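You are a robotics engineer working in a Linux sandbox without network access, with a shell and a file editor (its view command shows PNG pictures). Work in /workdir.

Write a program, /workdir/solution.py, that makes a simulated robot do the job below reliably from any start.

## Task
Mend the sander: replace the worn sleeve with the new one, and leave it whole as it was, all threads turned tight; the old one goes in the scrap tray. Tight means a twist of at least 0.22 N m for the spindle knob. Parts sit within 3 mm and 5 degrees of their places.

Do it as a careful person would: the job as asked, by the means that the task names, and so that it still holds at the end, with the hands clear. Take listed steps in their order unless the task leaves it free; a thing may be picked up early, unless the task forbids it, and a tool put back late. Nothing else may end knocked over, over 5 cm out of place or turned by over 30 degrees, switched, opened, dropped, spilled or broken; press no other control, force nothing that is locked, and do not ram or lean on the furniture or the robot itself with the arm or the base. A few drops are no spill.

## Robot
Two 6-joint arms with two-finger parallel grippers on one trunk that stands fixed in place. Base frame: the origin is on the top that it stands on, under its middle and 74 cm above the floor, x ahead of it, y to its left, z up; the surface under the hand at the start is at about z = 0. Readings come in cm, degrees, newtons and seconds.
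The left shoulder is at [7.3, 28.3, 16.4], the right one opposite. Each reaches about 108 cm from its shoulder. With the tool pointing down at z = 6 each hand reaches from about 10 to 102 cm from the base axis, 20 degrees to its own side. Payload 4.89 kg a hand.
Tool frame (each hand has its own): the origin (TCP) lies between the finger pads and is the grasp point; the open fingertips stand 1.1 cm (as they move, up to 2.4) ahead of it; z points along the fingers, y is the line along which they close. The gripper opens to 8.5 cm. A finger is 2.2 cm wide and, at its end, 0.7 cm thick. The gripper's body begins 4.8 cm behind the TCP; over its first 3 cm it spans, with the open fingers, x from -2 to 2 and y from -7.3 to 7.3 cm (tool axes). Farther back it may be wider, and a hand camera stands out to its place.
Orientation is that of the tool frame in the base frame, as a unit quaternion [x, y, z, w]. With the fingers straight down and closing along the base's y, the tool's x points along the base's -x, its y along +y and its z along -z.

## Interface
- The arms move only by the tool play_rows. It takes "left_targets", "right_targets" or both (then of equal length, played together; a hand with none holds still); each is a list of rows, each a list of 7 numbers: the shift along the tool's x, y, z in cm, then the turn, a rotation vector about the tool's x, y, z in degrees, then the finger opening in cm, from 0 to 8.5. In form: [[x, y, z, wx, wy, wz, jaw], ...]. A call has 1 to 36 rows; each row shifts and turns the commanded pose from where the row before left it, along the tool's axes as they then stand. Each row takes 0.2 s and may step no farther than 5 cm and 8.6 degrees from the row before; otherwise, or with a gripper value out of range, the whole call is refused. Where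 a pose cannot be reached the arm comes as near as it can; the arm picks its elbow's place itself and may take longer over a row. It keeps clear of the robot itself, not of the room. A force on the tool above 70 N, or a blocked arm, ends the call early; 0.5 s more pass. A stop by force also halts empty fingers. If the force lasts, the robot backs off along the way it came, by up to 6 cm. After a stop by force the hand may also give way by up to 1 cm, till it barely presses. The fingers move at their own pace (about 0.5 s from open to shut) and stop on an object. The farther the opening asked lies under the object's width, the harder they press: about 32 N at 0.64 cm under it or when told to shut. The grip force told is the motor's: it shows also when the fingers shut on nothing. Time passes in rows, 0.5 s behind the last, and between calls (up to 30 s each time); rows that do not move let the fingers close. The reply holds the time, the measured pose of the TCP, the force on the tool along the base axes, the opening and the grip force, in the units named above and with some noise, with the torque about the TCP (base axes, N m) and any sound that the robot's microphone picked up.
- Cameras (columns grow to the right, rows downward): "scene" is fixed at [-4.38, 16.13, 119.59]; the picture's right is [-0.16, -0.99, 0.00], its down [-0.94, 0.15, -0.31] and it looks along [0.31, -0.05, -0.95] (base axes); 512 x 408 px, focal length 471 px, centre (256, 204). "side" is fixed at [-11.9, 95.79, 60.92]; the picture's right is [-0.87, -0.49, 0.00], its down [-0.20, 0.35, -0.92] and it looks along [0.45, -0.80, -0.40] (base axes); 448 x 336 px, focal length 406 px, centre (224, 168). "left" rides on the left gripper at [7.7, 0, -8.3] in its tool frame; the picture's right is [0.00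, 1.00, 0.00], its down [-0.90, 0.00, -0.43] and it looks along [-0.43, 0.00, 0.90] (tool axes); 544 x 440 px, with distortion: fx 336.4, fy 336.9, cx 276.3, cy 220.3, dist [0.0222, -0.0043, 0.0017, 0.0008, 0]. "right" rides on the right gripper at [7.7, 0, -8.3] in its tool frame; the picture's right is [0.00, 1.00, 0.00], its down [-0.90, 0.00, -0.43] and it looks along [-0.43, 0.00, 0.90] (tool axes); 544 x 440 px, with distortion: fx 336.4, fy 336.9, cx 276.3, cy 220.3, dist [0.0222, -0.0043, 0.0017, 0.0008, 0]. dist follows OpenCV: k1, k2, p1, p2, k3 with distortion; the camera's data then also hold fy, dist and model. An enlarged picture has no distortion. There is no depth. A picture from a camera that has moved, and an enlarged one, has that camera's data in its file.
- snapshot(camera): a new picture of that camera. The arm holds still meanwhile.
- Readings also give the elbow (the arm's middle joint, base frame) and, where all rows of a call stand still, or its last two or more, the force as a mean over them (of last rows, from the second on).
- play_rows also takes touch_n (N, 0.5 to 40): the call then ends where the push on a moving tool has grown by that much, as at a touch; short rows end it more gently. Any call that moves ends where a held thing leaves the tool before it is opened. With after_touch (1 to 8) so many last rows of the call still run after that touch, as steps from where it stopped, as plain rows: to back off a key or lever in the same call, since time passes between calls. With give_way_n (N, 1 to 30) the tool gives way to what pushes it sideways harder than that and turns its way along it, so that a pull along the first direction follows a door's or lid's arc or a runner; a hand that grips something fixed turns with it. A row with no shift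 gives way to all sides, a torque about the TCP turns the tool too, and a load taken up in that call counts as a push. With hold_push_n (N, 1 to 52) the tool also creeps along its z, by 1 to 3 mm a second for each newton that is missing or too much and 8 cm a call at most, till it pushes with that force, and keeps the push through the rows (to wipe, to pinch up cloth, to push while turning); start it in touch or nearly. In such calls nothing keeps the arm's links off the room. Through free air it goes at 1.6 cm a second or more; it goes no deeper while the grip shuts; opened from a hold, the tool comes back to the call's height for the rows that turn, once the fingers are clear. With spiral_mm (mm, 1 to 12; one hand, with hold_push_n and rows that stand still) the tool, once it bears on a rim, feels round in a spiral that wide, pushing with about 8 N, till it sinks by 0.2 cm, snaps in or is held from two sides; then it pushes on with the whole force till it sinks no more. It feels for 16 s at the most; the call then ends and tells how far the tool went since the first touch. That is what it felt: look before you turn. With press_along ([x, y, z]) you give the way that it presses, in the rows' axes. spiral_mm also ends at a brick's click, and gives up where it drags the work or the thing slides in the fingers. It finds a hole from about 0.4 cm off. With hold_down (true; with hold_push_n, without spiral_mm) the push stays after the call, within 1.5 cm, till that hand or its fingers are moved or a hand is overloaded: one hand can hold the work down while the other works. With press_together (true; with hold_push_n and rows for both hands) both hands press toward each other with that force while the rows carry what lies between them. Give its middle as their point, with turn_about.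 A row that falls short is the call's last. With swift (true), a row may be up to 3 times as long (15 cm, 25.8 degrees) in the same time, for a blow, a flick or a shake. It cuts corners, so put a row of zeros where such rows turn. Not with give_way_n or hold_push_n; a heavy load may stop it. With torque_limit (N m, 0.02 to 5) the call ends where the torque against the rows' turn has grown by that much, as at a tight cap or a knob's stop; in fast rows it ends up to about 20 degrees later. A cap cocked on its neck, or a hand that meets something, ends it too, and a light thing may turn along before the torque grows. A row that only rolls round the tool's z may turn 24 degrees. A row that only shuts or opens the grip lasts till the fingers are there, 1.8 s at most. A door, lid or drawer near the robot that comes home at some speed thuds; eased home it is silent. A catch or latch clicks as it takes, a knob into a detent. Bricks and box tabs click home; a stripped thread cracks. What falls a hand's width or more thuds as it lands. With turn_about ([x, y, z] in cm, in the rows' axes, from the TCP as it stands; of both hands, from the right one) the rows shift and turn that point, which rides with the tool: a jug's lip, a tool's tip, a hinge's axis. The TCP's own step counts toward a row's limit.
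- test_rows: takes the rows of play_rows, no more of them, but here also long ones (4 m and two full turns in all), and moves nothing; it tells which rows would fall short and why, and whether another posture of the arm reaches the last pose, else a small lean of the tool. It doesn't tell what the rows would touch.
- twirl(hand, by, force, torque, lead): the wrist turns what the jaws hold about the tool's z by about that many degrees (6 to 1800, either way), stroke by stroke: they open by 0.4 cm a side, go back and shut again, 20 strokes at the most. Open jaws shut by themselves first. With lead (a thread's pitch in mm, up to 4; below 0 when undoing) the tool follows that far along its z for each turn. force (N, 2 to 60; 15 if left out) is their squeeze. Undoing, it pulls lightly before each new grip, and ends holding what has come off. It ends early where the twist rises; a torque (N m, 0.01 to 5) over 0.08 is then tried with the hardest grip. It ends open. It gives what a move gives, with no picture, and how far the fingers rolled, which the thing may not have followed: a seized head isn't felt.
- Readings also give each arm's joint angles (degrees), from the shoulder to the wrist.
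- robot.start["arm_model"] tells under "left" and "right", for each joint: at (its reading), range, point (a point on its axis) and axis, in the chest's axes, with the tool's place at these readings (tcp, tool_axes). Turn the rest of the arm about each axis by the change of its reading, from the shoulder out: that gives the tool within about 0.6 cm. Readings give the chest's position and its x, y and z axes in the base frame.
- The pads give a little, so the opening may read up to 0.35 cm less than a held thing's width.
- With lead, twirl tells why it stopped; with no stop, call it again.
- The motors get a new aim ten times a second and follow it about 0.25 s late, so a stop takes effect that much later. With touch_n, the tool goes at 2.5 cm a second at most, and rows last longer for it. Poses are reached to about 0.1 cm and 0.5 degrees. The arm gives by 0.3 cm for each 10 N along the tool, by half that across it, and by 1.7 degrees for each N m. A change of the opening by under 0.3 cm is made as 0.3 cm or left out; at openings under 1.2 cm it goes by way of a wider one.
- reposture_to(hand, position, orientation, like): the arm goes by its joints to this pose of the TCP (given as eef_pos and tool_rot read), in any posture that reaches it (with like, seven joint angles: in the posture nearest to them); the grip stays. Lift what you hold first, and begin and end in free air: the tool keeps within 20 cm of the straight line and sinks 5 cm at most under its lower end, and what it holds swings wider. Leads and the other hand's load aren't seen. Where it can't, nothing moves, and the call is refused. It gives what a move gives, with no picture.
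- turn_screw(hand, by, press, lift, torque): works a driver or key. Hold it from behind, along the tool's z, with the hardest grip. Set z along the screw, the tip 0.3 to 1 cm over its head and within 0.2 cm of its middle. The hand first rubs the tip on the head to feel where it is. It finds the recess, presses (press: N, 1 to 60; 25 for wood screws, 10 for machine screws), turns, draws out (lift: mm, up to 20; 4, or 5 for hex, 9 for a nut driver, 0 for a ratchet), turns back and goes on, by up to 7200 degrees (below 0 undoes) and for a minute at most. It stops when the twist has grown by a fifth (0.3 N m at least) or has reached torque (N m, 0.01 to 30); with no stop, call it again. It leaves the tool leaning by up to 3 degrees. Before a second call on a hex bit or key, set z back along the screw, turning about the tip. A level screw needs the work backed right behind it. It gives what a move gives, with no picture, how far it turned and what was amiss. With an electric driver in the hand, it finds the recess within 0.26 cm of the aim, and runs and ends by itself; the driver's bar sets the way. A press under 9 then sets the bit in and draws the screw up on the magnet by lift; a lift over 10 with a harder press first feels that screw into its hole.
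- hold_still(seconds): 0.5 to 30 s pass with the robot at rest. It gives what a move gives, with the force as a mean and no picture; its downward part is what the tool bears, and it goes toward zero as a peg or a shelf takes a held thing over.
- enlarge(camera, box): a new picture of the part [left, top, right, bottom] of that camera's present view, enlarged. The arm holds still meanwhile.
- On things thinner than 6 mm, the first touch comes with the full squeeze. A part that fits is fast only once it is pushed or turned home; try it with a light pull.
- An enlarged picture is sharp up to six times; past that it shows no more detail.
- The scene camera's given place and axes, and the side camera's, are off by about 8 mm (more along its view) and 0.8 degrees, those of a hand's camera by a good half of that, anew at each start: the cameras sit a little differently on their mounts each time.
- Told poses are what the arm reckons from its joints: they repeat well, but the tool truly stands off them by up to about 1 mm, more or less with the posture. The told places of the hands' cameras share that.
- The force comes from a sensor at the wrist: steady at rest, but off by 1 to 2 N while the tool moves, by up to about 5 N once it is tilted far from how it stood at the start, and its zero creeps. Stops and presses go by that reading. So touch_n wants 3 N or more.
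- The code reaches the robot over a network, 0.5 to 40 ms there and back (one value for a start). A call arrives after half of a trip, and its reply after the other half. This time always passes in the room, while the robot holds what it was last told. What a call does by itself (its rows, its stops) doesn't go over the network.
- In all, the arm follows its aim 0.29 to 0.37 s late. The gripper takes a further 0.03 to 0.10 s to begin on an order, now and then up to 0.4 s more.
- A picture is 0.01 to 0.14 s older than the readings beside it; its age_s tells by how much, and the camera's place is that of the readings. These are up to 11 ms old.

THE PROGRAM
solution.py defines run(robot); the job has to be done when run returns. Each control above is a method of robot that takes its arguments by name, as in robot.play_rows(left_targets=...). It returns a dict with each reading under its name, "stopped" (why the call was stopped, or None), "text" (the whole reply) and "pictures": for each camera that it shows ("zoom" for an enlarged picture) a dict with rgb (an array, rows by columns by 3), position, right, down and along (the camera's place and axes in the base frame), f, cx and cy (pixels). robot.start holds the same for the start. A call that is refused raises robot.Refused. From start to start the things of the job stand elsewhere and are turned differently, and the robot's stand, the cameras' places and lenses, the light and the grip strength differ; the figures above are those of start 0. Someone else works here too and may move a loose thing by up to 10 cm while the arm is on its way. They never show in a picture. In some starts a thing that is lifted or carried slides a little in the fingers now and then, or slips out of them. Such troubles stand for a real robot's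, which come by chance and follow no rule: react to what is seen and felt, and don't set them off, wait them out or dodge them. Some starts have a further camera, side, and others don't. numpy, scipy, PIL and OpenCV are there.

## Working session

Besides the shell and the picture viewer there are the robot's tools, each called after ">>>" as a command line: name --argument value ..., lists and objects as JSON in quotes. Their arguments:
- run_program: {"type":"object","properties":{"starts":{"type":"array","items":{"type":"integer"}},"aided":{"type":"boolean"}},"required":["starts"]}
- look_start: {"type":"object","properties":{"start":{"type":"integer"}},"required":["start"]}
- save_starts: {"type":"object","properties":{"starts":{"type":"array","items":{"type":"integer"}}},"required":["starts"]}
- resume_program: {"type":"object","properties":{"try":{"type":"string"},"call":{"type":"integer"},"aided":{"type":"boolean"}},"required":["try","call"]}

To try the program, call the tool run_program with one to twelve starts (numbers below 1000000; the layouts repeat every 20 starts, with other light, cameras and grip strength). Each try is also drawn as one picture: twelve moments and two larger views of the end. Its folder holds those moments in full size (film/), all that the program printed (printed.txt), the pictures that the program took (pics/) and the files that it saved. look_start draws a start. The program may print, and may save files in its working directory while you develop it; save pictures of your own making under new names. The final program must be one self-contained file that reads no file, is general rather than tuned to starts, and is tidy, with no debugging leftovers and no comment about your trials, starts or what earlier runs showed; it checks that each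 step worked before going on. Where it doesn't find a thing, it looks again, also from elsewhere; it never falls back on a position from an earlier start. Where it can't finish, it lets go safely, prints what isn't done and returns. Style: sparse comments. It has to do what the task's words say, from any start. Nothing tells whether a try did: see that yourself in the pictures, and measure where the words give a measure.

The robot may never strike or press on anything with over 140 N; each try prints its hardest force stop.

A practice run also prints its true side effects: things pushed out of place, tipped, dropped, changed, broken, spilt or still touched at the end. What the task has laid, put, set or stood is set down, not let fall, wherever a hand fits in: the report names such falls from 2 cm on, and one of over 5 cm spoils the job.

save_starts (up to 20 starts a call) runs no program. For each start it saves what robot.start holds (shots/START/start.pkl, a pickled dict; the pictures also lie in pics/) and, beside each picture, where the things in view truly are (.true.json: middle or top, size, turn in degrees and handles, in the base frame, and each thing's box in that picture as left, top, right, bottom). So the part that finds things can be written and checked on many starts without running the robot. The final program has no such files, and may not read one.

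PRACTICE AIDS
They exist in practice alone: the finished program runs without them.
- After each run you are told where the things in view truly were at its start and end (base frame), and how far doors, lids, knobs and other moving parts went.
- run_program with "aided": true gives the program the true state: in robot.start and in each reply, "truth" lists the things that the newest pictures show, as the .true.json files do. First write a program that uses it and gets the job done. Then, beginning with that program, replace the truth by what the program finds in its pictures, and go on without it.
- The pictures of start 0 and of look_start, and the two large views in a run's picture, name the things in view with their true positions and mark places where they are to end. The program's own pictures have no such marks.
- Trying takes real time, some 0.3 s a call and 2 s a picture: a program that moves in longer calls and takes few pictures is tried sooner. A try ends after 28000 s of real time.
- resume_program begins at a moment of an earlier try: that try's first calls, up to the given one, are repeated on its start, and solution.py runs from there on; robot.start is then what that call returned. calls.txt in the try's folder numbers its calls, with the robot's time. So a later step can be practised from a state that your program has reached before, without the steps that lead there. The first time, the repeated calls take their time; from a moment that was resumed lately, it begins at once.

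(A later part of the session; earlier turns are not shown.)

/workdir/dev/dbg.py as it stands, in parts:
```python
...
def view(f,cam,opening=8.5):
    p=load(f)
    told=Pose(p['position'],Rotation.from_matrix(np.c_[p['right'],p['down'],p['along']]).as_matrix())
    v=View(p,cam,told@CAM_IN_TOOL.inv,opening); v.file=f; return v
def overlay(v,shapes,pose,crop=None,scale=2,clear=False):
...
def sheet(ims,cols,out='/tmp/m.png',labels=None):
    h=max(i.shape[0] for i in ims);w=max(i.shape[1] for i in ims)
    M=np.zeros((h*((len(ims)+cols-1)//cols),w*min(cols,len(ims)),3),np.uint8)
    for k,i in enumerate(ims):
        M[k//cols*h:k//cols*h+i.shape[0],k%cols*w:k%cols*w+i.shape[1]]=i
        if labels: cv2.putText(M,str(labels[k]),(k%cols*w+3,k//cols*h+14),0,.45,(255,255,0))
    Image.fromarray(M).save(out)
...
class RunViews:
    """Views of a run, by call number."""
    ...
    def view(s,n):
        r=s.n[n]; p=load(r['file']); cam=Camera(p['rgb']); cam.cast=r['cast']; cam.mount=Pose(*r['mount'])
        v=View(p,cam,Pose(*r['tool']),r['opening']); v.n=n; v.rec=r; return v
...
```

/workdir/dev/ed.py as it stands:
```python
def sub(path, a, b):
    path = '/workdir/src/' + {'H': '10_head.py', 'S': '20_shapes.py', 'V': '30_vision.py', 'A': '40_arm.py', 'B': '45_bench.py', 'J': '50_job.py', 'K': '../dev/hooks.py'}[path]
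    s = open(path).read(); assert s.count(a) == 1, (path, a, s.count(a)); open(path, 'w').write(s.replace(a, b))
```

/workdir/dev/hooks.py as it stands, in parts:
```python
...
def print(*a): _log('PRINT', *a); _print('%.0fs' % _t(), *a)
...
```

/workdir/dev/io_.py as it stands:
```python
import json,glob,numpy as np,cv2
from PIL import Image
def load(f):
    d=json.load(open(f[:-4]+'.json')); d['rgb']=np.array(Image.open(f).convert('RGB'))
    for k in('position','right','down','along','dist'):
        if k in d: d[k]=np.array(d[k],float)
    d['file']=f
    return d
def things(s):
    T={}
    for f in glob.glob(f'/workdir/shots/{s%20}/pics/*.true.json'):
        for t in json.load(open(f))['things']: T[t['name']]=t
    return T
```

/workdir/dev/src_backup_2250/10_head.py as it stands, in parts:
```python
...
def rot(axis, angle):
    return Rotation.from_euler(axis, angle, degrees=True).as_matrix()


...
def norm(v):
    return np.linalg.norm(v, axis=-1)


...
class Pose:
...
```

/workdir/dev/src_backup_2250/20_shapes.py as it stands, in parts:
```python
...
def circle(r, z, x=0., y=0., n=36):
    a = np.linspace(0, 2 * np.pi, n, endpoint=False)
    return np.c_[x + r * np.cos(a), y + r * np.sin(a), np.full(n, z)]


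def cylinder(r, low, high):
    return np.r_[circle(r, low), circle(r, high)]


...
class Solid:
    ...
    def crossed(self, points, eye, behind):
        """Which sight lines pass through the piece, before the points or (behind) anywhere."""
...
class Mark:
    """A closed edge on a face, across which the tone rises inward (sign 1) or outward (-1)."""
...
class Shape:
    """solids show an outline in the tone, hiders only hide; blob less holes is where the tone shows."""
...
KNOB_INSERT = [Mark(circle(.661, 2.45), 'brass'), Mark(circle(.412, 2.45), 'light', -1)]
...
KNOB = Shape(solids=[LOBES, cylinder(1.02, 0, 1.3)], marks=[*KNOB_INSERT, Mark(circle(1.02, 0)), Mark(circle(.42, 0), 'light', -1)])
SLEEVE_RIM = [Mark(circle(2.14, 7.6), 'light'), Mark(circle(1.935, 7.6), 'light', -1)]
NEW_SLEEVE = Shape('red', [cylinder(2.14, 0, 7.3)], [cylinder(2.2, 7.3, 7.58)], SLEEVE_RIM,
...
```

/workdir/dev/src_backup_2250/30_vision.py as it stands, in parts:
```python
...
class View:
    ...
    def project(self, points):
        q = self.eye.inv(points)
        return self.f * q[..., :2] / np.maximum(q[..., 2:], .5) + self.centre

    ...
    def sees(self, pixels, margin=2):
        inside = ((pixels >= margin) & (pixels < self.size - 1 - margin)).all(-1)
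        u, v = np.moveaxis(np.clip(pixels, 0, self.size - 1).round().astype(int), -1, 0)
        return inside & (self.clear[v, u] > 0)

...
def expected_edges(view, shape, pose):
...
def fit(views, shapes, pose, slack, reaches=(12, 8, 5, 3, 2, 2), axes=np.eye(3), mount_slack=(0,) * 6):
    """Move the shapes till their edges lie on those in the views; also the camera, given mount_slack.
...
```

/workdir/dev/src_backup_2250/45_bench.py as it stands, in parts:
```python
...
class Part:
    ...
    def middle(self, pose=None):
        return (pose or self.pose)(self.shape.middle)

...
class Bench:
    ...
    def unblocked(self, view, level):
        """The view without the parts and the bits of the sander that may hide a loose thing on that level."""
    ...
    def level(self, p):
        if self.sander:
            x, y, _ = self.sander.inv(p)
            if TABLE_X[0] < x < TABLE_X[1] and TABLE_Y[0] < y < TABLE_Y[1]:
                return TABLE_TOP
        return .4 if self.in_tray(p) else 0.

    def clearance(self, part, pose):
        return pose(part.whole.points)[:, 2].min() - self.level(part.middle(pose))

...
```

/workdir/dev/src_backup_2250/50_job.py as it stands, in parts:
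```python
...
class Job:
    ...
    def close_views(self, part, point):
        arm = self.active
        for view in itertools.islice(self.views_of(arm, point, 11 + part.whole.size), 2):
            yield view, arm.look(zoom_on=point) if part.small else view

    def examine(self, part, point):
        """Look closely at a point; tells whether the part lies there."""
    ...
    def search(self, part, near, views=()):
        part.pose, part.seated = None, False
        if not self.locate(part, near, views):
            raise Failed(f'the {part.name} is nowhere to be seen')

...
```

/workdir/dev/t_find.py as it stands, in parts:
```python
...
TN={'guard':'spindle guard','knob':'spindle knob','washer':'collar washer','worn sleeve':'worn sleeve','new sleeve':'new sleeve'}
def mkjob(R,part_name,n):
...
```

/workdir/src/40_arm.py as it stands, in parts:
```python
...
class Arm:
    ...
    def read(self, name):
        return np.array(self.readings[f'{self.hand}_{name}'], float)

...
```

View /tmp/m.png

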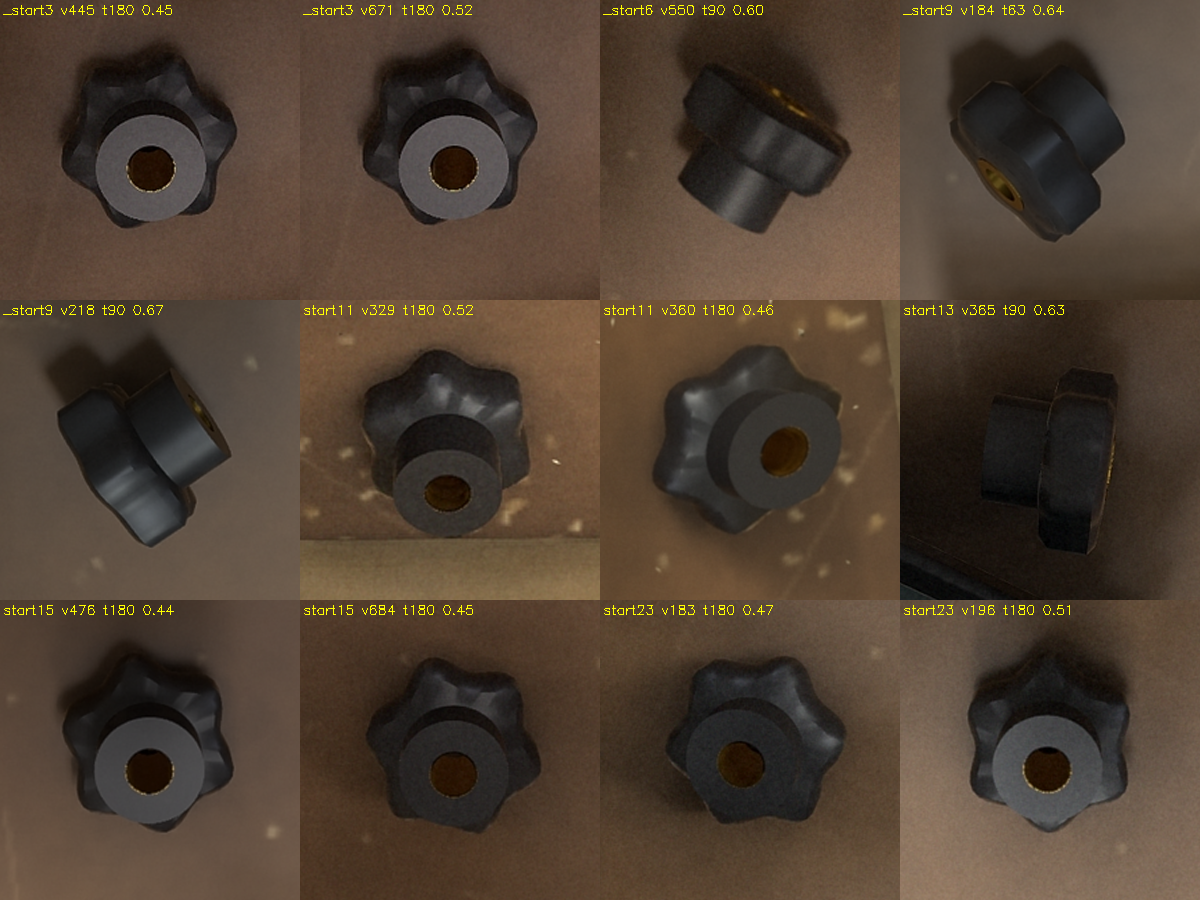

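```bash
cd /workdir && cat > dev/t_knob.py <<'E'
exec(open('/workdir/dev/dbg.py').read())
import multiprocessing as mp
def cases():
    out=[]
    for run in ['022_start3','022_start6','022_start9','022_start11','022_start13','022_start15','023_start23']:
        R=RunViews(run); k=0
        for r in R.recs:
            t=r['truth'].get('spindle knob')
            if 'file' in r and r['zoom'] and t and abs(t['tilt'])>20 and t['centre'][2]<13 and any(f[1]=='examine' for f in r['fits']) :
                v=R.view(r['n']); c=np.array(t['centre'])
                if v.sees(v.project(c)[None],20)[0] and k<2:
                    f=max(r['fits'],key=lambda f:f[4]); out.append((v,Pose(*f[3]),round(abs(t['tilt'])))); k+=1
    return out
def model(q):
    tip,half,val,z0,z1,z2,z3,c0,c3,neck,bore=q
    bars=[np.array([[(r-c)*np.sin(a),(r-c)*np.cos(a),z] for c,z in ((c0,z0),(0,z1),(0,z2),(c3,z3)) for r,d in ((val,-30),(tip,-half),(tip,half),(val,30)) for a in np.radians([k+d,k+d+180])]) for k in (0,60,120)]
    return Shape(solids=[*bars,cylinder(neck,0,z0)],marks=[*KNOB_INSERT,Mark(circle(neck,0)),Mark(circle(bore,0))])
C=cases()
def one(a):
    i,q,spins=a; v,p,t=C[i]; S=model(q)
    fs=[fit([v],[S],p@Pose(R=rot('z',s)),(.3,.3,.2,4,4,8),(8,5,3,2,2)) for s in spins]
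    return max(fs,key=lambda f:f[1])
if __name__=='__main__':
    q=np.array([1.68,7,1.42,1.25,1.45,2.15,2.38,.15,.2,1.02,.44])
    with mp.Pool(2) as P: r=P.map(one,[(i,q,(0,15,30,45)) for i in range(len(C))])
    C=[(v,p,t) for (v,_,t),(p,s) in zip(C,r)]; print([round(s,2) for _,s in r])
    st=np.array([.02,2,.02,.05,.05,.05,.03,.05,.05,.01,.015])
    with mp.Pool(2) as P:
        sc=lambda q: np.array([s for _,s in P.map(one,[(i,q,(0,)) for i in range(len(C))])])
        best=sc(q).mean()
        for it in range(3):
            for k in range(len(q)):
                for sg in (1,-1):
                    moved=False
                    while True:
                        q2=q.copy(); q2[k]+=sg*st[k]; s=sc(q2).mean()
                        if s>best+.001: q,best,moved=q2,s,True
                        else: break
                    if moved: break
            print(it,q,best,flush=True)
        print(sc(q).round(2))
    ims=[]
    for i in range(len(C)):
        p,s=one((i,q,(0,))); ims.append(overlay(C[i][0],[model(q)],p,crop=300,scale=1))
    sheet(ims,4)
E
time python3 dev/t_knob.py
```

```text
[np.float64(0.56), np.float64(0.6), np.float64(0.62), np.float64(0.69), np.float64(0.76), np.float64(0.62), np.float64(0.47), np.float64(0.69), np.float64(0.47), np.float64(0.51), np.float64(0.53), np.float64(0.61)]
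0 [1.74 7.   1.44 1.2  1.45 2.15 2.35 0.2  0.2  1.04 0.44] 0.7157256351421496
1 [1.78 7.   1.44 1.2  1.5  2.2  2.32 0.25 0.2  1.04 0.44] 0.7336678142125531
2 [1.78 7.   1.44 1.2  1.5  2.2  2.32 0.25 0.2  1.04 0.44] 0.7336678142125531
[0.85 0.7  0.55 0.8  0.79 0.64 0.74 0.71 0.66 0.81 0.77 0.77]
real	0m19.272s
user	0m28.528s
sys	0m0.591s
```

View /tmp/m.png

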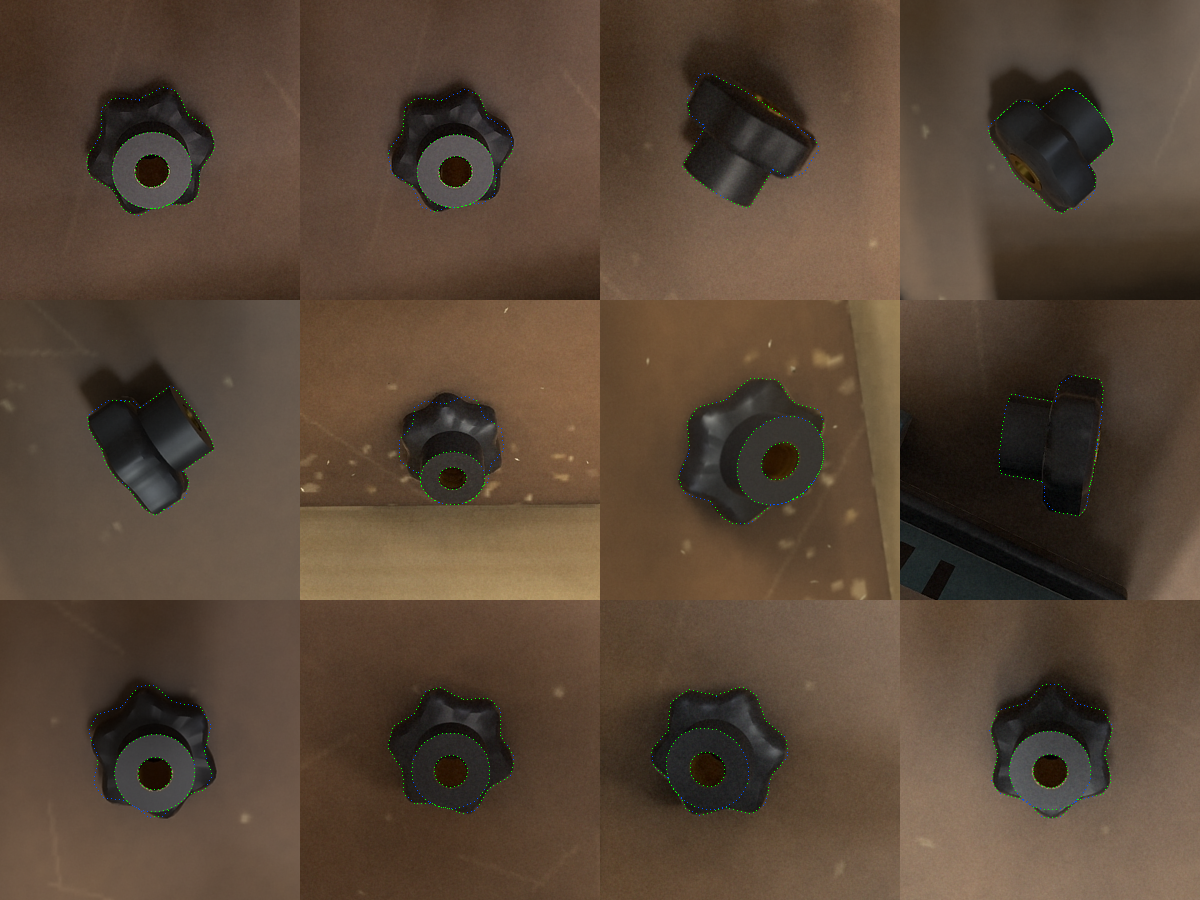

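```bash
cd /workdir && PYTHONPATH=dev python3 - <<'E'
from ed import sub
import re
s=open('src/20_shapes.py').read()
a=s.index('LOBES = '); b=s.index('SLEEVE_RIM = ')
s=s[:a]+'''LOBE_PAIR = np.array([[(r - bevel) * np.sin(a), (r - bevel) * np.cos(a), z]
                      for bevel, z in ((.25, 1.2), (0, 1.5), (0, 2.2), (.2, 2.33))
                      for r, angle in ((1.44, -30), (1.77, -7), (1.77, 7), (1.44, 30))
                      for a in np.radians([angle, angle + 180])])
KNOB = Shape(solids=[*(LOBE_PAIR @ rot('z', angle) for angle in (0, 60, 120)), cylinder(1.04, 0, 1.2)],
             marks=[*KNOB_INSERT, Mark(circle(1.04, 0)), Mark(circle(.44, 0))])
'''+s[b:]
open('src/20_shapes.py','w').write(s)
E
cat > dev/t_exam2.py <<'E'
import sys
exec(open('/workdir/dev/t_find.py').read().split('if __name__')[0])
import multiprocessing as mp
# replays every examine call of a part: best support and whether the true part lies there
def cases(run,nm):
    L=open(f'/workdir/runs/{run}/log.txt').read().split('\n'); out=[]
    R=RunViews(run)
    for i,l in enumerate(L):
        m=re.search(r'> examine (.*?) \[(.*)\]',l)
        if m and nm in m.group(1):
            p=np.array([float(x) for x in m.group(2).split()])
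            for l2 in L[i+1:]:
                if '< examine' in l2 or '> ' in l2: break
                f=re.search(r'fit \S+ .* v(\d+) sup',l2)
                if f: out.append((run,int(f.group(1)),p)); break
    return out
def one(a):
    run,n,point=a; R=RunViews(run); j,part=mkjob(R,NM,n); idx=[k for k,r in enumerate(R.recs) if r['n']==n][0]
    rs=R.recs[idx-1:idx+3]
    pairs=[(R.view(rs[k]['n']),R.view(rs[k+1]['n'])) for k in (0,2) if k+1<len(rs) and rs[k+1]['zoom'] and not rs[k]['zoom'] and 'file' in rs[k] and 'file' in rs[k+1] and (k==0 or not rs[k+1]['fits'])]
    j.close_views=lambda part,point: pairs
    global fit
    sups=[]
    def f2(*a,**k):
        o=fit0(*a,**k); sups.append(o); return o
    fit=f2
    ok=j.examine(part,point)
    sups=[(s,p) for p,s in sups if -.35<j.bench.clearance(part,p)<1.1]
    s,p=max(sups,key=lambda e:e[0],default=(0,None)); t=R.n[n]['truth'].get(FULL)
    true=t and norm(np.array(t['centre'])-point)<4
    return ('T' if true else 'F', round(float(s),2), run[1:3]+'/'+run.split('start')[1], (round(abs(t['tilt'])), p and round(p.tilt), p and round(float(norm(part.middle(p)-t['centre'])),1)) if true else '')
fit0=fit
NM=sys.argv[1]; FULL=[v for k,v in TN.items() if NM in k][0]
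cs=[c for run in sys.argv[2:] for c in cases(run,NM)]
with mp.Pool(2) as p: r=p.map(one,cs)
print('true',*[x[1:] for x in sorted(r) if x[0]=='T'])
print('false',sum(x[0]=='F' for x in r),*[x[1:3] for x in sorted(r)[::-1] if x[0]=='F'][:12])
E
time python3 dev/t_exam2.py knob $(cd runs; ls -d 02[0123]_start* | grep -v png)
```

```text
true (0.37, '23/11', (90, 89, 1.3)) (0.46, '22/13', (90, 92, 0.2)) (0.56, '21/5', (90, 90, 0.1)) (0.59, '23/21', (90, 90, 0.1)) (0.62, '21/8', (0, 2, 0.1)) (0.64, '23/11', (90, 90, 0.2)) (0.68, '22/11', (180, 179, 0.2)) (0.69, '21/5', (90, 91, 0.1)) (0.69, '23/21', (90, 89, 0.1)) (0.71, '21/5', (0, 1, 0.1)) (0.71, '23/20', (0, 2, 0.2)) (0.72, '22/6', (90, 90, 0.1)) (0.72, '23/13', (0, 1, 0.1)) (0.73, '21/5', (0, 2, 0.1)) (0.74, '21/5', (90, 90, 0.1)) (0.74, '23/11', (90, 89, 0.2)) (0.74, '23/26', (0, 1, 0.1)) (0.75, '22/15', (180, 180, 0.1)) (0.75, '22/9', (90, 91, 0.1)) (0.75, '23/11', (0, 2, 0.2)) (0.76, '22/15', (0, 1, 0.1)) (0.76, '22/3', (0, 3, 0.2)) (0.76, '23/11', (90, 89, 0.1)) (0.76, '23/22', (0, 3, 0.2)) (0.76, '23/26', (0, 2, 0.2)) (0.77, '21/5', (0, 2, 0.1)) (0.77, '22/15', (0, 1, 0.0)) (0.77, '22/9', (63, 62, 0.2)) (0.77, '23/21', (0, 1, 0.0)) (0.77, '23/23', (180, 179, 0.1)) (0.78, '20/48', (0, 2, 0.2)) (0.78, '21/7', (0, 2, 0.1)) (0.78, '22/10', (0, 0, 0.1)) (0.78, '22/15', (180, 179, 0.1)) (0.78, '22/6', (0, 2, 0.1)) (0.78, '22/9', (0, 2, 0.1)) (0.78, '23/23', (180, 179, 0.1)) (0.78, '23/26', (0, 3, 0.2)) (0.79, '23/13', (63, 64, 0.1)) (0.79, '23/20', (62, 62, 0.1)) (0.79, '23/23', (180, 179, 0.1)) (0.8, '20/47', (0, 1, 0.1)) (0.8, '22/11', (180, 179, 0.2)) (0.8, '22/12', (0, 1, 0.1)) (0.8, '22/3', (90, 91, 0.1)) (0.8, '22/6', (0, 1, 0.1)) (0.8, '23/23', (180, 179, 0.1)) (0.81, '22/12', (0, 2, 0.1)) (0.81, '22/3', (180, 179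, 0.1)) (0.82, '22/3', (180, 179, 0.2)) (0.83, '22/15', (90, 90, 0.1))
false 168 (0.8, '23/18') (0.78, '23/23') (0.65, '23/18') (0.61, '23/18') (0.56, '23/18') (0.53, '23/24') (0.51, '23/18') (0.5, '23/24') (0.5, '22/3') (0.48, '23/24') (0.47, '23/11') (0.47, '22/15')
real	6m46.299s
user	12m56.817s
sys	0m6.903s
```

```bash
cd /workdir && diff -r src dev/src_backup_2250 | head -70; grep -n "examine knob" -A0 runs/023_start18/log.txt | head -20; grep -n "< examine" runs/023_start18/log.txt | head -30; cat runs/023_start18/printed.txt | tail -12
```

```text
diff -r src/20_shapes.py dev/src_backup_2250/20_shapes.py
80,85c80,82
< LOBE_PAIR = np.array([[(r - bevel) * np.sin(a), (r - bevel) * np.cos(a), z]
<                       for bevel, z in ((.25, 1.2), (0, 1.5), (0, 2.2), (.2, 2.33))
<                       for r, angle in ((1.44, -30), (1.77, -7), (1.77, 7), (1.44, 30))
<                       for a in np.radians([angle, angle + 180])])
< KNOB = Shape(solids=[*(LOBE_PAIR @ rot('z', angle) for angle in (0, 60, 120)), cylinder(1.04, 0, 1.2)],
<              marks=[*KNOB_INSERT, Mark(circle(1.04, 0)), Mark(circle(.44, 0))])
---
> LOBES = np.array([[r * np.sin(a), r * np.cos(a), z] for r, z in ((1.5, 1.3), (1.66, 1.45), (1.66, 2.15), (1.5, 2.33))
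>                   for a in np.radians(np.add.outer(range(0, 360, 60), (-7, 7))).flat])
> KNOB = Shape(solids=[LOBES, cylinder(1.02, 0, 1.3)], marks=[*KNOB_INSERT, Mark(circle(1.02, 0)), Mark(circle(.42, 0), 'light', -1)])
diff -r src/40_arm.py dev/src_backup_2250/40_arm.py
53,57d52
<     def outside(self, p):
<         """How far a point lies outside the area in which the arm's links stay over the bench."""
<         distance = norm(p[:2] - self.base)
<         return max(0, 3 - p[0], 15 - distance, distance - 78)
< 
diff -r src/45_bench.py dev/src_backup_2250/45_bench.py
203d202
<         """Tells whether a point lies on the bench and off the robot."""
205,206c204
<         on_robot = norm(p[:2]) < 10 or any(norm(base.mean(0)[:2] - p[:2]) < 11 for base in self.bases)
<         return 3 < p[0] < self.back + 1.5 and not on_robot and self.free[near].sum() > .2 * near.sum()
---
>         return p[0] < self.back + 1.5 and self.free[near].sum() > .2 * near.sum()
diff -r src/50_job.py dev/src_backup_2250/50_job.py
47,48c47
<         strays = [max(arm.outside(pose.p), farthest(discs) - self.bench.back) for pose, discs in zip(way, passed)]
<         if strays[-1] > 0 or max(strays) > strays[0] + .5:
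---
>         if max(map(farthest, passed)) > max(self.bench.back, farthest(passed[0]) + .5):
276,278c275,276
<         fits = [fit([view], [shape], part.pose, (.5, .5, .1, 1, 1, 4)) for shape in (part.seen, part.whole)]
<         there = max(support for _, support in fits) > (.35 if part.askew else .45)
<         pose = fits[fits[1][1] > fits[0][1] + .1][0]
---
>         pose, support = fit([view], [part.seen], part.pose, (.5, .5, .1, 1, 1, 4))
>         there = support > (.35 if part.askew else .5)
153: 185.2 > examine knob [18.09 15.97  1.18]
--
168: 197.4 > examine knob [20.89 10.14  1.16]
--
185: 208.7 > examine knob [13.68 45.75  1.45]
--
201: 212.8 > examine knob [ 4.9  -1.47  1.45]
--
225: 223.7 > examine knob [1.7  3.72 1.45]
--
251: 243.4 > examine knob [60.14 28.71  1.66]
--
265: 243.4 > examine knob [ 54.15 -23.28   1.45]
--
295: 263.7 > examine knob [32.97 -0.97  1.45]
--
306: 276.3 > examine knob [29.77 -1.37  1.45]
--
316: 288.3 > examine knob [-0.13 -0.17  1.66]
--
27:  42.4 < examine True
165: 193.6 < examine False
184: 208.7 < examine False
198: 208.7 < examine False
224: 223.7 < examine False
244: 233.2 < examine False
264: 243.4 < examine False
292: 257.4 < examine False
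305: 276.3 < examine False
313: 283.1 < examine False
329: 288.3 < examine False
348: 303.0 < examine False
379: 323.1 < examine False
393: 323.1 < examine False
423: 348.6 < examine False
444: 355.9 < examine False
460: 362.6 < examine False
480: 375.2 < examine False
531: 430.4 < examine False
553: 438.9 < examine False
570: 446.3 < examine False
594: 460.4 < examine False
609: 479.3 < examine False
626: 486.2 < examine False
658: 506.2 < examine False
676: 518.0 < examine False
707: 540.4 < examine False
726: 549.0 < examine False
741: 562.3 < examine False
755: 562.3 < examine False
183s knob: injected drop at [18. 16.  3.]; trying again
    knob true None found None 
652s Not done: take the knob off and what follows (the knob is nowhere to be seen).
```

```bash
cd /workdir && cat > /tmp/t.py <<'E'
import sys
sys.argv=['x','knob']
src=open('/workdir/dev/t_exam2.py').read()
src=src.replace("    return ('T' if true","    if not true and s>.47: return (run,n,s,part.middle(p),p.tilt,t and t['centre'],[overlay(v,[KNOB],p,crop=300,scale=1) for _,v in pairs])\n    return None\n    return ('T' if true")
exec(src[:src.index('cs=[')])
cs=[c for run in ['023_start18','023_start23','023_start24'] for c in cases(run,NM)]
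with mp.Pool(2) as p: r=[x for x in p.map(one,cs) if x]
ims=[];L=[]
for x in r:
    print(x[:6])
    for im in x[6]: ims.append(im); L.append('%s v%d %.2f'%(x[0][-2:],x[1],x[2]))
sheet(ims,5,labels=L)
E
time python3 /tmp/t.py
```

```text
('023_start18', 185, np.float64(0.7992888481686355), array([20.992, 10.152,  1.383]), np.float64(178.51127429278043), None)
('023_start18', 401, np.float64(0.6543992184445654), array([20.987, 10.215,  1.211]), np.float64(178.79761400095379), None)
('023_start18', 472, np.float64(0.5053308007613309), array([ 54.345, -23.732,   1.758]), np.float64(97.04506598296533), None)
('023_start18', 481, np.float64(0.5622961579590848), array([76.085, 21.039,  1.404]), np.float64(64.0491378045711), None)
('023_start18', 541, np.float64(0.6122096854318322), array([ 46.464, -10.01 ,   1.662]), np.float64(89.59544036054642), None)
('023_start23', 183, np.float64(0.7774118616705454), array([ 18.263, -19.27 ,   1.247]), np.float64(179.33724808151533), [18.3, -19.3, 1.2])
('023_start24', 279, np.float64(0.4776407624357285), array([ 53.794, -22.973,   1.599]), np.float64(92.52450633167832), [5.2, 32.2, 1.6])
('023_start24', 555, np.float64(0.532105318055703), array([ 32.543, -15.29 ,   1.656]), np.float64(89.7607048194839), [5.2, 32.2, 1.6])
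('023_start24', 619, np.float64(0.4951554912452896), array([48.645, -2.303,  1.729]), np.float64(91.08966262218233), [5.2, 32.2, 1.6])
real	2m4.031s
user	3m45.789s
sys	0m2.148s
```

View /tmp/m.png

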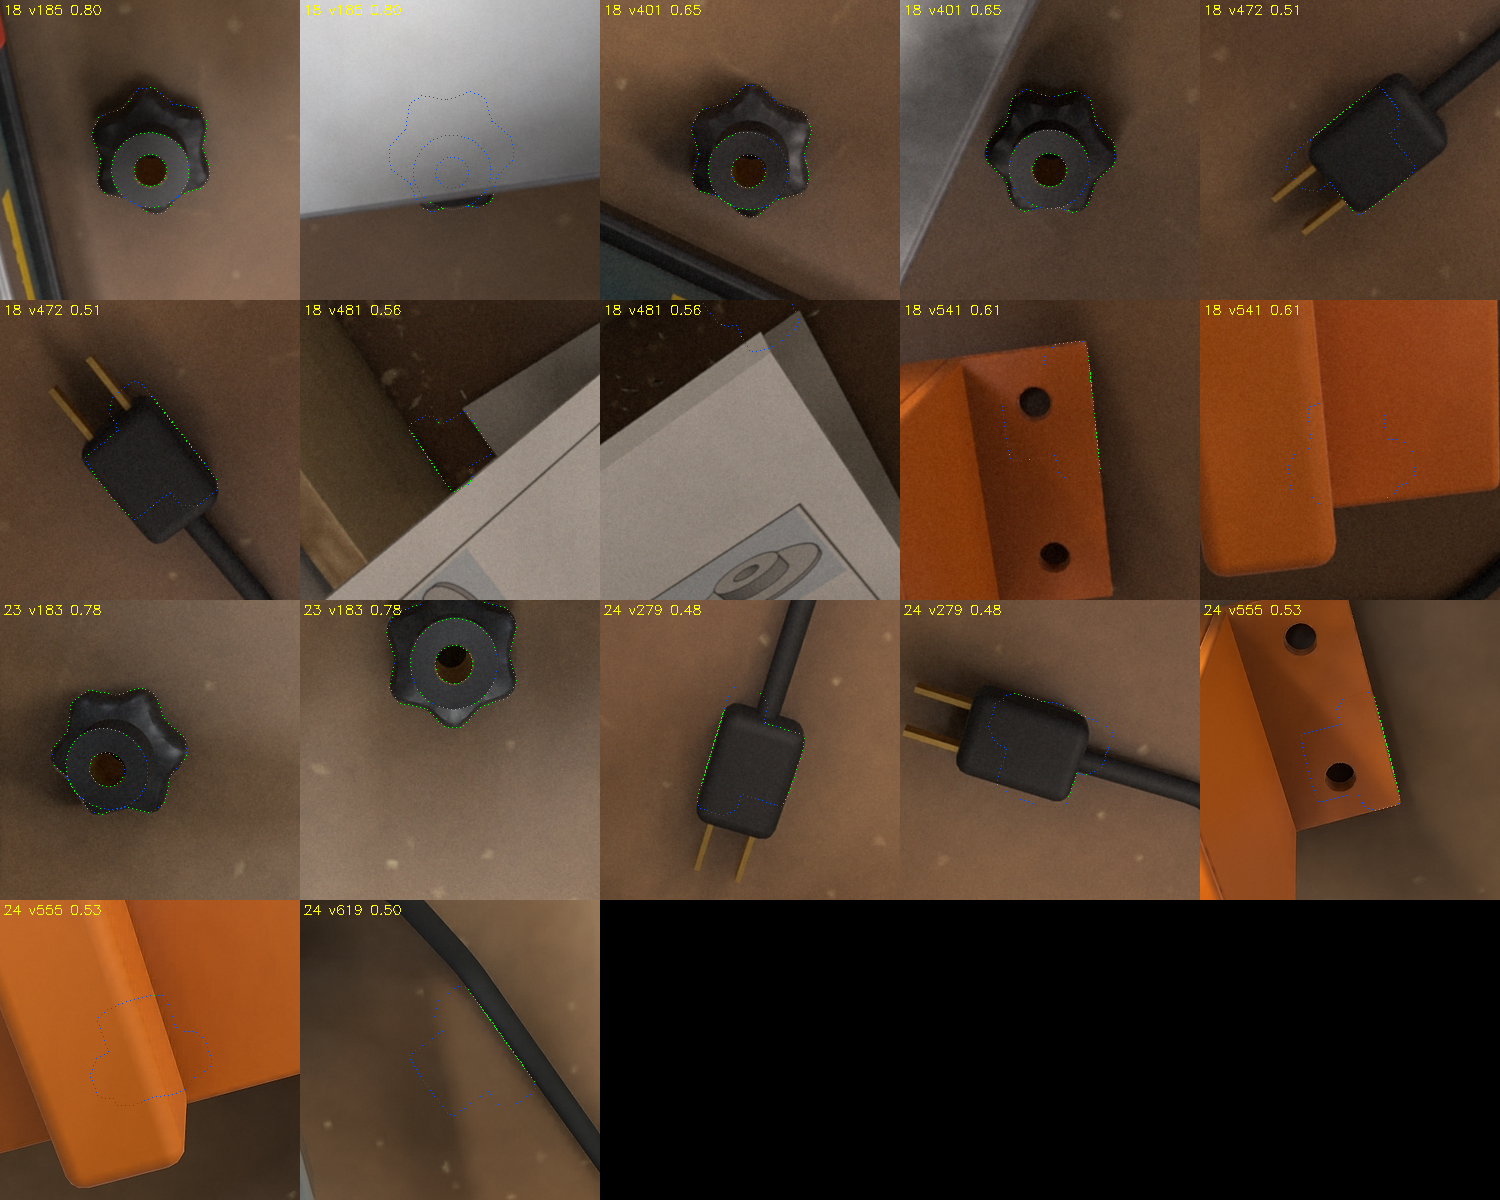

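```bash
cd /workdir && PYTHONPATH=dev python3 - <<'E'
from ed import sub
sub('S','''    def crossed(self, points, eye, behind):
        """Which sight lines pass through the piece, before the points or (behind) anywhere."""
        gap = points @ self.faces[:, :3].T + self.faces[:, 3] + .02
''','''    def crossed(self, points, eye, behind, grazing):
        """Which sight lines pass through the piece, before the points or (behind) anywhere."""
        gap = points @ self.faces[:, :3].T + self.faces[:, 3] + (-.02 if grazing else .02)
''')
sub('V','''    for loop, tone, sign, outline in edges:
        if len(loop) < 3:''','''    for index, (loop, tone, sign, outline) in enumerate(edges):
        if len(loop) < 3:''')
sub('V','''        for solid in shape.hiders:
            keep &= ~solid.crossed(points, eye, outline)
''','''        for other, solid in enumerate(shape.hiders):
            keep &= ~solid.crossed(points, eye, outline, grazing=outline and other < index)
''')
sub('V','''def find_edges(''','''def edge_count(views, shape, pose):
    return sum(len(points) for view in views for points, *_ in expected_edges(view, shape, pose))


def find_edges(''')
sub('J','''        views, starts, span = [], [], part.whole.size / 2 + 2.5
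        for view, close in self.close_views(part, point):
            views.append(self.bench.unblocked(close, self.bench.level(point)))
''','''        pictures, starts, span = [], [], part.whole.size / 2 + 2.5
        for view, close in self.close_views(part, point):
            pictures.append(close)
''')
sub('J','''        fits = [fit(views, [part.whole], pose, (.5, .5, .3, 6, 6, 10), (20, 12, 8, 5, 3, 2, 2)) for pose in starts]
        fits = [(pose, support) for pose, support in fits if -.35 < self.bench.clearance(part, pose) < 1.1]
''','''        views = [self.bench.unblocked(view, self.bench.level(point)) for view in pictures]
        fits = [fit(views, [part.whole], pose, (.5, .5, .3, 6, 6, 10), (20, 12, 8, 5, 3, 2, 2)) for pose in starts]
        fits = [(pose, support) for pose, support in fits if -.35 < self.bench.clearance(part, pose) < 1.1
                and edge_count(views, part.whole, pose) > .25 * edge_count(pictures, part.whole, pose)]
''')
E
sed -i "s/sups=\[(s,p) for p,s in sups if -.35<j.bench.clearance(part,p)<1.1\]/P_=[c for _,c in pairs]; V_=[j.bench.unblocked(v,j.bench.level(point)) for v in P_]; sups=[(s,p) for p,s in sups if -.35<j.bench.clearance(part,p)<1.1 and edge_count(V_,part.whole,p)>.25*edge_count(P_,part.whole,p)]/" dev/t_exam2.py
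time python3 dev/t_exam2.py knob $(cd runs; ls -d 02[0123]_start* | grep -v png)
```

```text
true (0.22, '21/5', (0, 89, 0.8)) (0.22, '23/13', (0, 91, 0.7)) (0.23, '22/15', (0, 62, 0.4)) (0.24, '22/12', (0, 59, 0.6)) (0.26, '22/10', (0, 177, 0.1)) (0.26, '23/11', (90, 59, 7.8)) (0.28, '22/12', (0, 178, 0.7)) (0.28, '22/9', (0, 86, 0.9)) (0.29, '23/11', (90, 61, 0.5)) (0.31, '23/13', (63, 89, 0.7)) (0.32, '23/11', (0, 91, 0.8)) (0.32, '23/20', (0, 88, 0.8)) (0.34, '21/8', (0, 2, 0.1)) (0.37, '22/13', (90, 65, 0.3)) (0.38, '23/20', (62, 95, 0.2)) (0.44, '22/3', (0, 1, 0.1)) (0.44, '23/21', (0, 2, 0.1)) (0.44, '23/22', (0, 1, 0.2)) (0.45, '23/26', (0, 1, 0.2)) (0.46, '22/6', (0, 1, 0.1)) (0.47, '23/26', (0, 0, 0.2)) (0.48, '23/26', (0, 1, 0.1)) (0.49, '20/47', (0, 1, 0.1)) (0.49, '21/5', (90, 90, 0.1)) (0.5, '21/5', (0, 2, 0.1)) (0.5, '21/5', (90, 90, 0.1)) (0.5, '21/7', (0, 2, 0.1)) (0.5, '22/15', (180, 179, 0.1)) (0.51, '21/5', (0, 0, 0.1)) (0.51, '21/5', (90, 89, 0.1)) (0.51, '22/11', (180, 177, 0.2)) (0.51, '22/15', (180, 178, 0.1)) (0.53, '23/23', (180, 178, 0.0)) (0.53, '23/23', (180, 178, 0.1)) (0.53, '23/23', (180, 179, 0.1)) (0.54, '23/11', (90, 91, 0.2)) (0.54, '23/23', (180, 180, 0.1)) (0.57, '22/9', (63, 63, 0.2)) (0.58, '22/9', (90, 90, 0.1)) (0.59, '22/3', (180, 178, 0.2)) (0.6, '22/3', (180, 178, 0.1)) (0.6, '23/21', (90, 90, 0.1)) (0.61, '23/21', (90, 90, 0.1)) (0.64, '22/3', (90, 92, 0.1)) (0.65, '22/11', (180, 178, 0.1)) (0.65, '22/6', (90, 90, 0.1)) (0.68, '23/11', (90, 91, 0.1)) (0.71, '20/48', (0, 1, 0.2)) (0.72, '22/15', (0, 1, 0.1)) (0.73, '22/6', (0, 2, 0.1)) (0.75, '22/15', (90, 90, 0.1))
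false 168 (0.46, '23/18') (0.45, '23/18') (0.44, '23/23') (0.43, '23/18') (0.42, '23/11') (0.42, '22/3') (0.41, '23/23') (0.41, '22/15') (0.41, '21/5') (0.39, '23/24') (0.39, '23/11') (0.39, '22/3')
real	6m34.966s
user	12m49.447s
sys	0m5.495s
```

```bash
cd /workdir && cat > /tmp/t.py <<'E'
exec(open('/workdir/dev/t_knob.py').read().split('if __name__')[0])
ims=[]
for v,p,t in C[:8]:
    p,s=max((fit([v],[KNOB],p@Pose(R=rot('z',a)),(.3,.3,.2,4,4,8),(8,5,3,2,2)) for a in (0,15,30,45)),key=lambda f:f[1])
    print(t,round(s,2),[len(e[0]) for e in expected_edges(v,KNOB,p)])
    ims.append(overlay(v,[KNOB],p,crop=330,scale=2))
sheet(ims,4)
E
python3 /tmp/t.py; sed -n '/^def expected_edges/,/^def find_edges/p' src/30_vision.py; sed -n '/^class Solid/,/^class Mark/p' src/20_shapes.py
```

```text
180 0.87 [31, 31, 34, 4, 61, 25]
180 0.85 [30, 29, 34, 7, 58, 24]
90 0.71 [36, 20, 9, 40]
63 0.78 [30, 22, 10, 35, 22]
90 0.8 [19, 32, 11, 37]
180 0.83 [13, 27, 22, 22, 45, 19]
180 0.61 [41, 26, 32, 17, 68, 29]
90 0.72 [13, 40, 11, 42]
def expected_edges(view, shape, pose):
    eye = pose.inv(view.eye.p)
    edges = []
    for solid in shape.solids:
        hull = cv2.convexHull(view.project(pose(solid.points)).astype(np.float32), returnPoints=False)
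        edges.append((solid.points[hull[:, 0]], shape.tone, 1, True))
    for mark in shape.marks:
        if abs(eye[2] - mark.points[0, 2]) > .3 * norm(eye - mark.points[0]):
            edges.append((mark.points, mark.tone, mark.sign, False))
    for index, (loop, tone, sign, outline) in enumerate(edges):
        if len(loop) < 3:
            continue
        points, normals = along_loop(view, pose, loop)
        keep = view.sees(view.project(pose(points)))
        for other, solid in enumerate(shape.hiders):
            keep &= ~solid.crossed(points, eye, outline, grazing=outline and other < index)
        if keep.any():
            yield pose(points[keep]), normals[keep], tone, sign


def edge_count(views, shape, pose):
    return sum(len(points) for view in views for points, *_ in expected_edges(view, shape, pose))


def find_edges(view, points, normals, tone, sign, reach):
class Solid:
    """A convex piece of a part."""

    def __init__(self, points):
        self.points = points
        self.faces = np.unique(ConvexHull(points).equations.round(6), axis=0)

    def crossed(self, points, eye, behind, grazing):
        """Which sight lines pass through the piece, before the points or (behind) anywhere."""
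        gap = points @ self.faces[:, :3].T + self.faces[:, 3] + (-.02 if grazing else .02)
        rate = (eye - points) @ self.faces[:, :3].T
        t = -gap / np.where(np.abs(rate) < 1e-9, 1e-9, rate)
        enter = np.where(rate < 0, t, -9 if behind else 0).max(1)
        return np.where(rate >= 0, t, 1).min(1) > np.maximum(enter, -9 if behind else 0)


class Mark:
```

View /tmp/m.png

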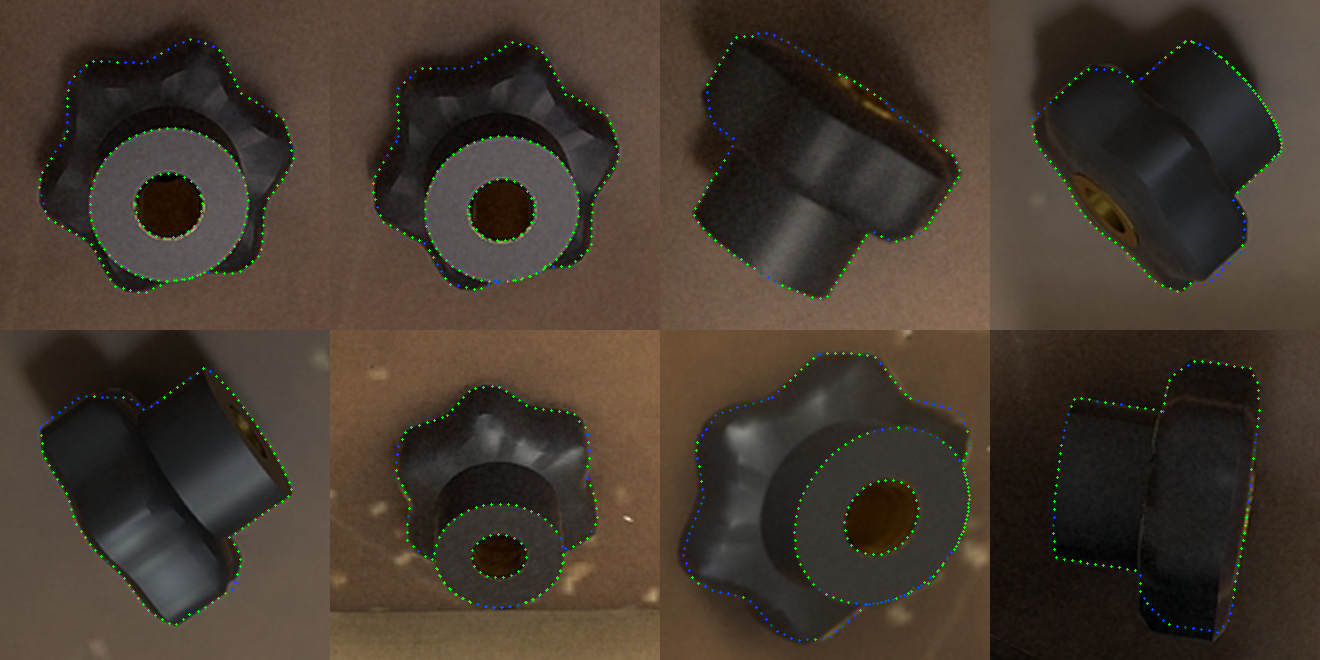

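```bash
cd /workdir && cat > /tmp/t.py <<'E'
import sys
sys.argv=['x','knob']
src=open('/workdir/dev/t_exam2.py').read()
src=src.replace("    P_=[c","    raw=list(sups)\n    P_=[c").replace("    return ('T' if true","    if true: print(run,n,len(pairs),[(round(s,2),round(p.tilt),round(j.bench.clearance(part,p),2),edge_count(V_,part.whole,p),edge_count(P_,part.whole,p)) for p,s in sorted(raw,key=lambda e:-e[1])[:5]])\n    return ('T' if true")
exec(src[:src.index('cs=[')])
for c in cases('023_start20',NM)[:2]+cases('023_start22',NM)[:1]: one(c)
E
time python3 /tmp/t.py 2>&1 | sed 's/np.float64//g'; grep -n "sups" dev/t_exam2.py
```

```text
023_start20 385 2 [((0.81), 62, (-0.03), 15, 364), ((0.81), 62, (-0.03), 25, 367), ((0.8), 62, (-0.03), 26, 367), ((0.77), 62, (-0.02), 62, 337), ((0.75), 62, (-0.03), 70, 322)]
023_start20 422 2 [((0.72), 0, (-0.02), 10, 339), ((0.71), 0, (-0.03), 60, 339), ((0.71), 1, (-0.04), 61, 338), ((0.71), 2, (-0.07), 77, 340), ((0.71), 2, (-0.07), 79, 341)]
023_start22 485 2 [((0.77), 3, (-0.07), 9, 335), ((0.77), 3, (-0.07), 14, 335), ((0.75), 2, (-0.06), 42, 335), ((0.75), 2, (-0.06), 42, 335), ((0.44), 1, (-0.07), 107, 336)]
23:    sups=[]
25:        o=fit0(*a,**k); sups.append(o); return o
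28:    P_=[c for _,c in pairs]; V_=[j.bench.unblocked(v,j.bench.level(point)) for v in P_]; sups=[(s,p) for p,s in sups if -.35<j.bench.clearance(part,p)<1.1 and edge_count(V_,part.whole,p)>.25*edge_count(P_,part.whole,p)]
29:    s,p=max(sups,key=lambda e:e[0],default=(0,None)); t=R.n[n]['truth'].get(FULL)
real	0m14.696s
user	0m14.503s
sys	0m0.145s
```

```bash
cd /workdir && sed -i 's/    P_=\[c for/    part.pose=None; P_=[c for/' dev/t_exam2.py && time python3 dev/t_exam2.py knob $(cd runs; ls -d 02[0123]_start* | grep -v png)
```

```text
true (0.29, '23/11', (90, 61, 0.5)) (0.6, '22/13', (90, 91, 0.1)) (0.61, '21/8', (0, 2, 0.1)) (0.65, '21/5', (90, 91, 0.1)) (0.68, '21/5', (90, 91, 0.1)) (0.69, '22/11', (180, 179, 0.2)) (0.72, '23/13', (0, 0, 0.1)) (0.72, '23/20', (0, 0, 0.2)) (0.73, '21/5', (0, 2, 0.1)) (0.73, '22/6', (90, 90, 0.1)) (0.74, '21/5', (0, 1, 0.1)) (0.74, '23/26', (0, 2, 0.1)) (0.75, '21/5', (90, 90, 0.1)) (0.75, '22/15', (180, 180, 0.1)) (0.75, '22/9', (90, 91, 0.1)) (0.75, '23/11', (0, 2, 0.1)) (0.75, '23/11', (90, 89, 0.2)) (0.76, '23/21', (0, 1, 0.0)) (0.77, '21/5', (0, 2, 0.1)) (0.77, '22/15', (0, 1, 0.0)) (0.77, '22/15', (0, 2, 0.1)) (0.77, '22/3', (0, 3, 0.2)) (0.77, '22/3', (90, 91, 0.1)) (0.77, '23/22', (0, 3, 0.2)) (0.77, '23/23', (180, 179, 0.1)) (0.77, '23/26', (0, 2, 0.2)) (0.78, '21/7', (0, 2, 0.1)) (0.78, '22/10', (0, 0, 0.1)) (0.78, '22/6', (0, 2, 0.1)) (0.78, '23/11', (90, 89, 0.1)) (0.78, '23/21', (90, 89, 0.1)) (0.79, '20/48', (0, 2, 0.2)) (0.79, '22/6', (0, 1, 0.1)) (0.79, '22/9', (0, 2, 0.1)) (0.79, '22/9', (63, 62, 0.2)) (0.79, '23/13', (63, 64, 0.1)) (0.79, '23/23', (180, 179, 0.1)) (0.79, '23/26', (0, 2, 0.2)) (0.8, '22/15', (180, 179, 0.1)) (0.8, '23/23', (180, 179, 0.1)) (0.81, '20/47', (0, 1, 0.1)) (0.81, '22/12', (0, 1, 0.1))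 (0.81, '22/12', (0, 2, 0.1)) (0.81, '22/3', (180, 179, 0.1)) (0.81, '23/20', (62, 62, 0.1)) (0.81, '23/23', (180, 179, 0.1)) (0.82, '22/11', (180, 179, 0.2)) (0.82, '23/11', (90, 91, 0.2)) (0.83, '22/3', (180, 179, 0.2)) (0.83, '23/21', (90, 89, 0.1)) (0.84, '22/15', (90, 90, 0.1))
false 168 (0.8, '23/18') (0.79, '23/23') (0.67, '23/18') (0.46, '23/18') (0.45, '23/18') (0.44, '23/23') (0.43, '23/18') (0.42, '23/11') (0.42, '22/3') (0.41, '23/23') (0.41, '22/15') (0.41, '21/5')
real	6m30.502s
user	12m39.212s
sys	0m6.175s
```

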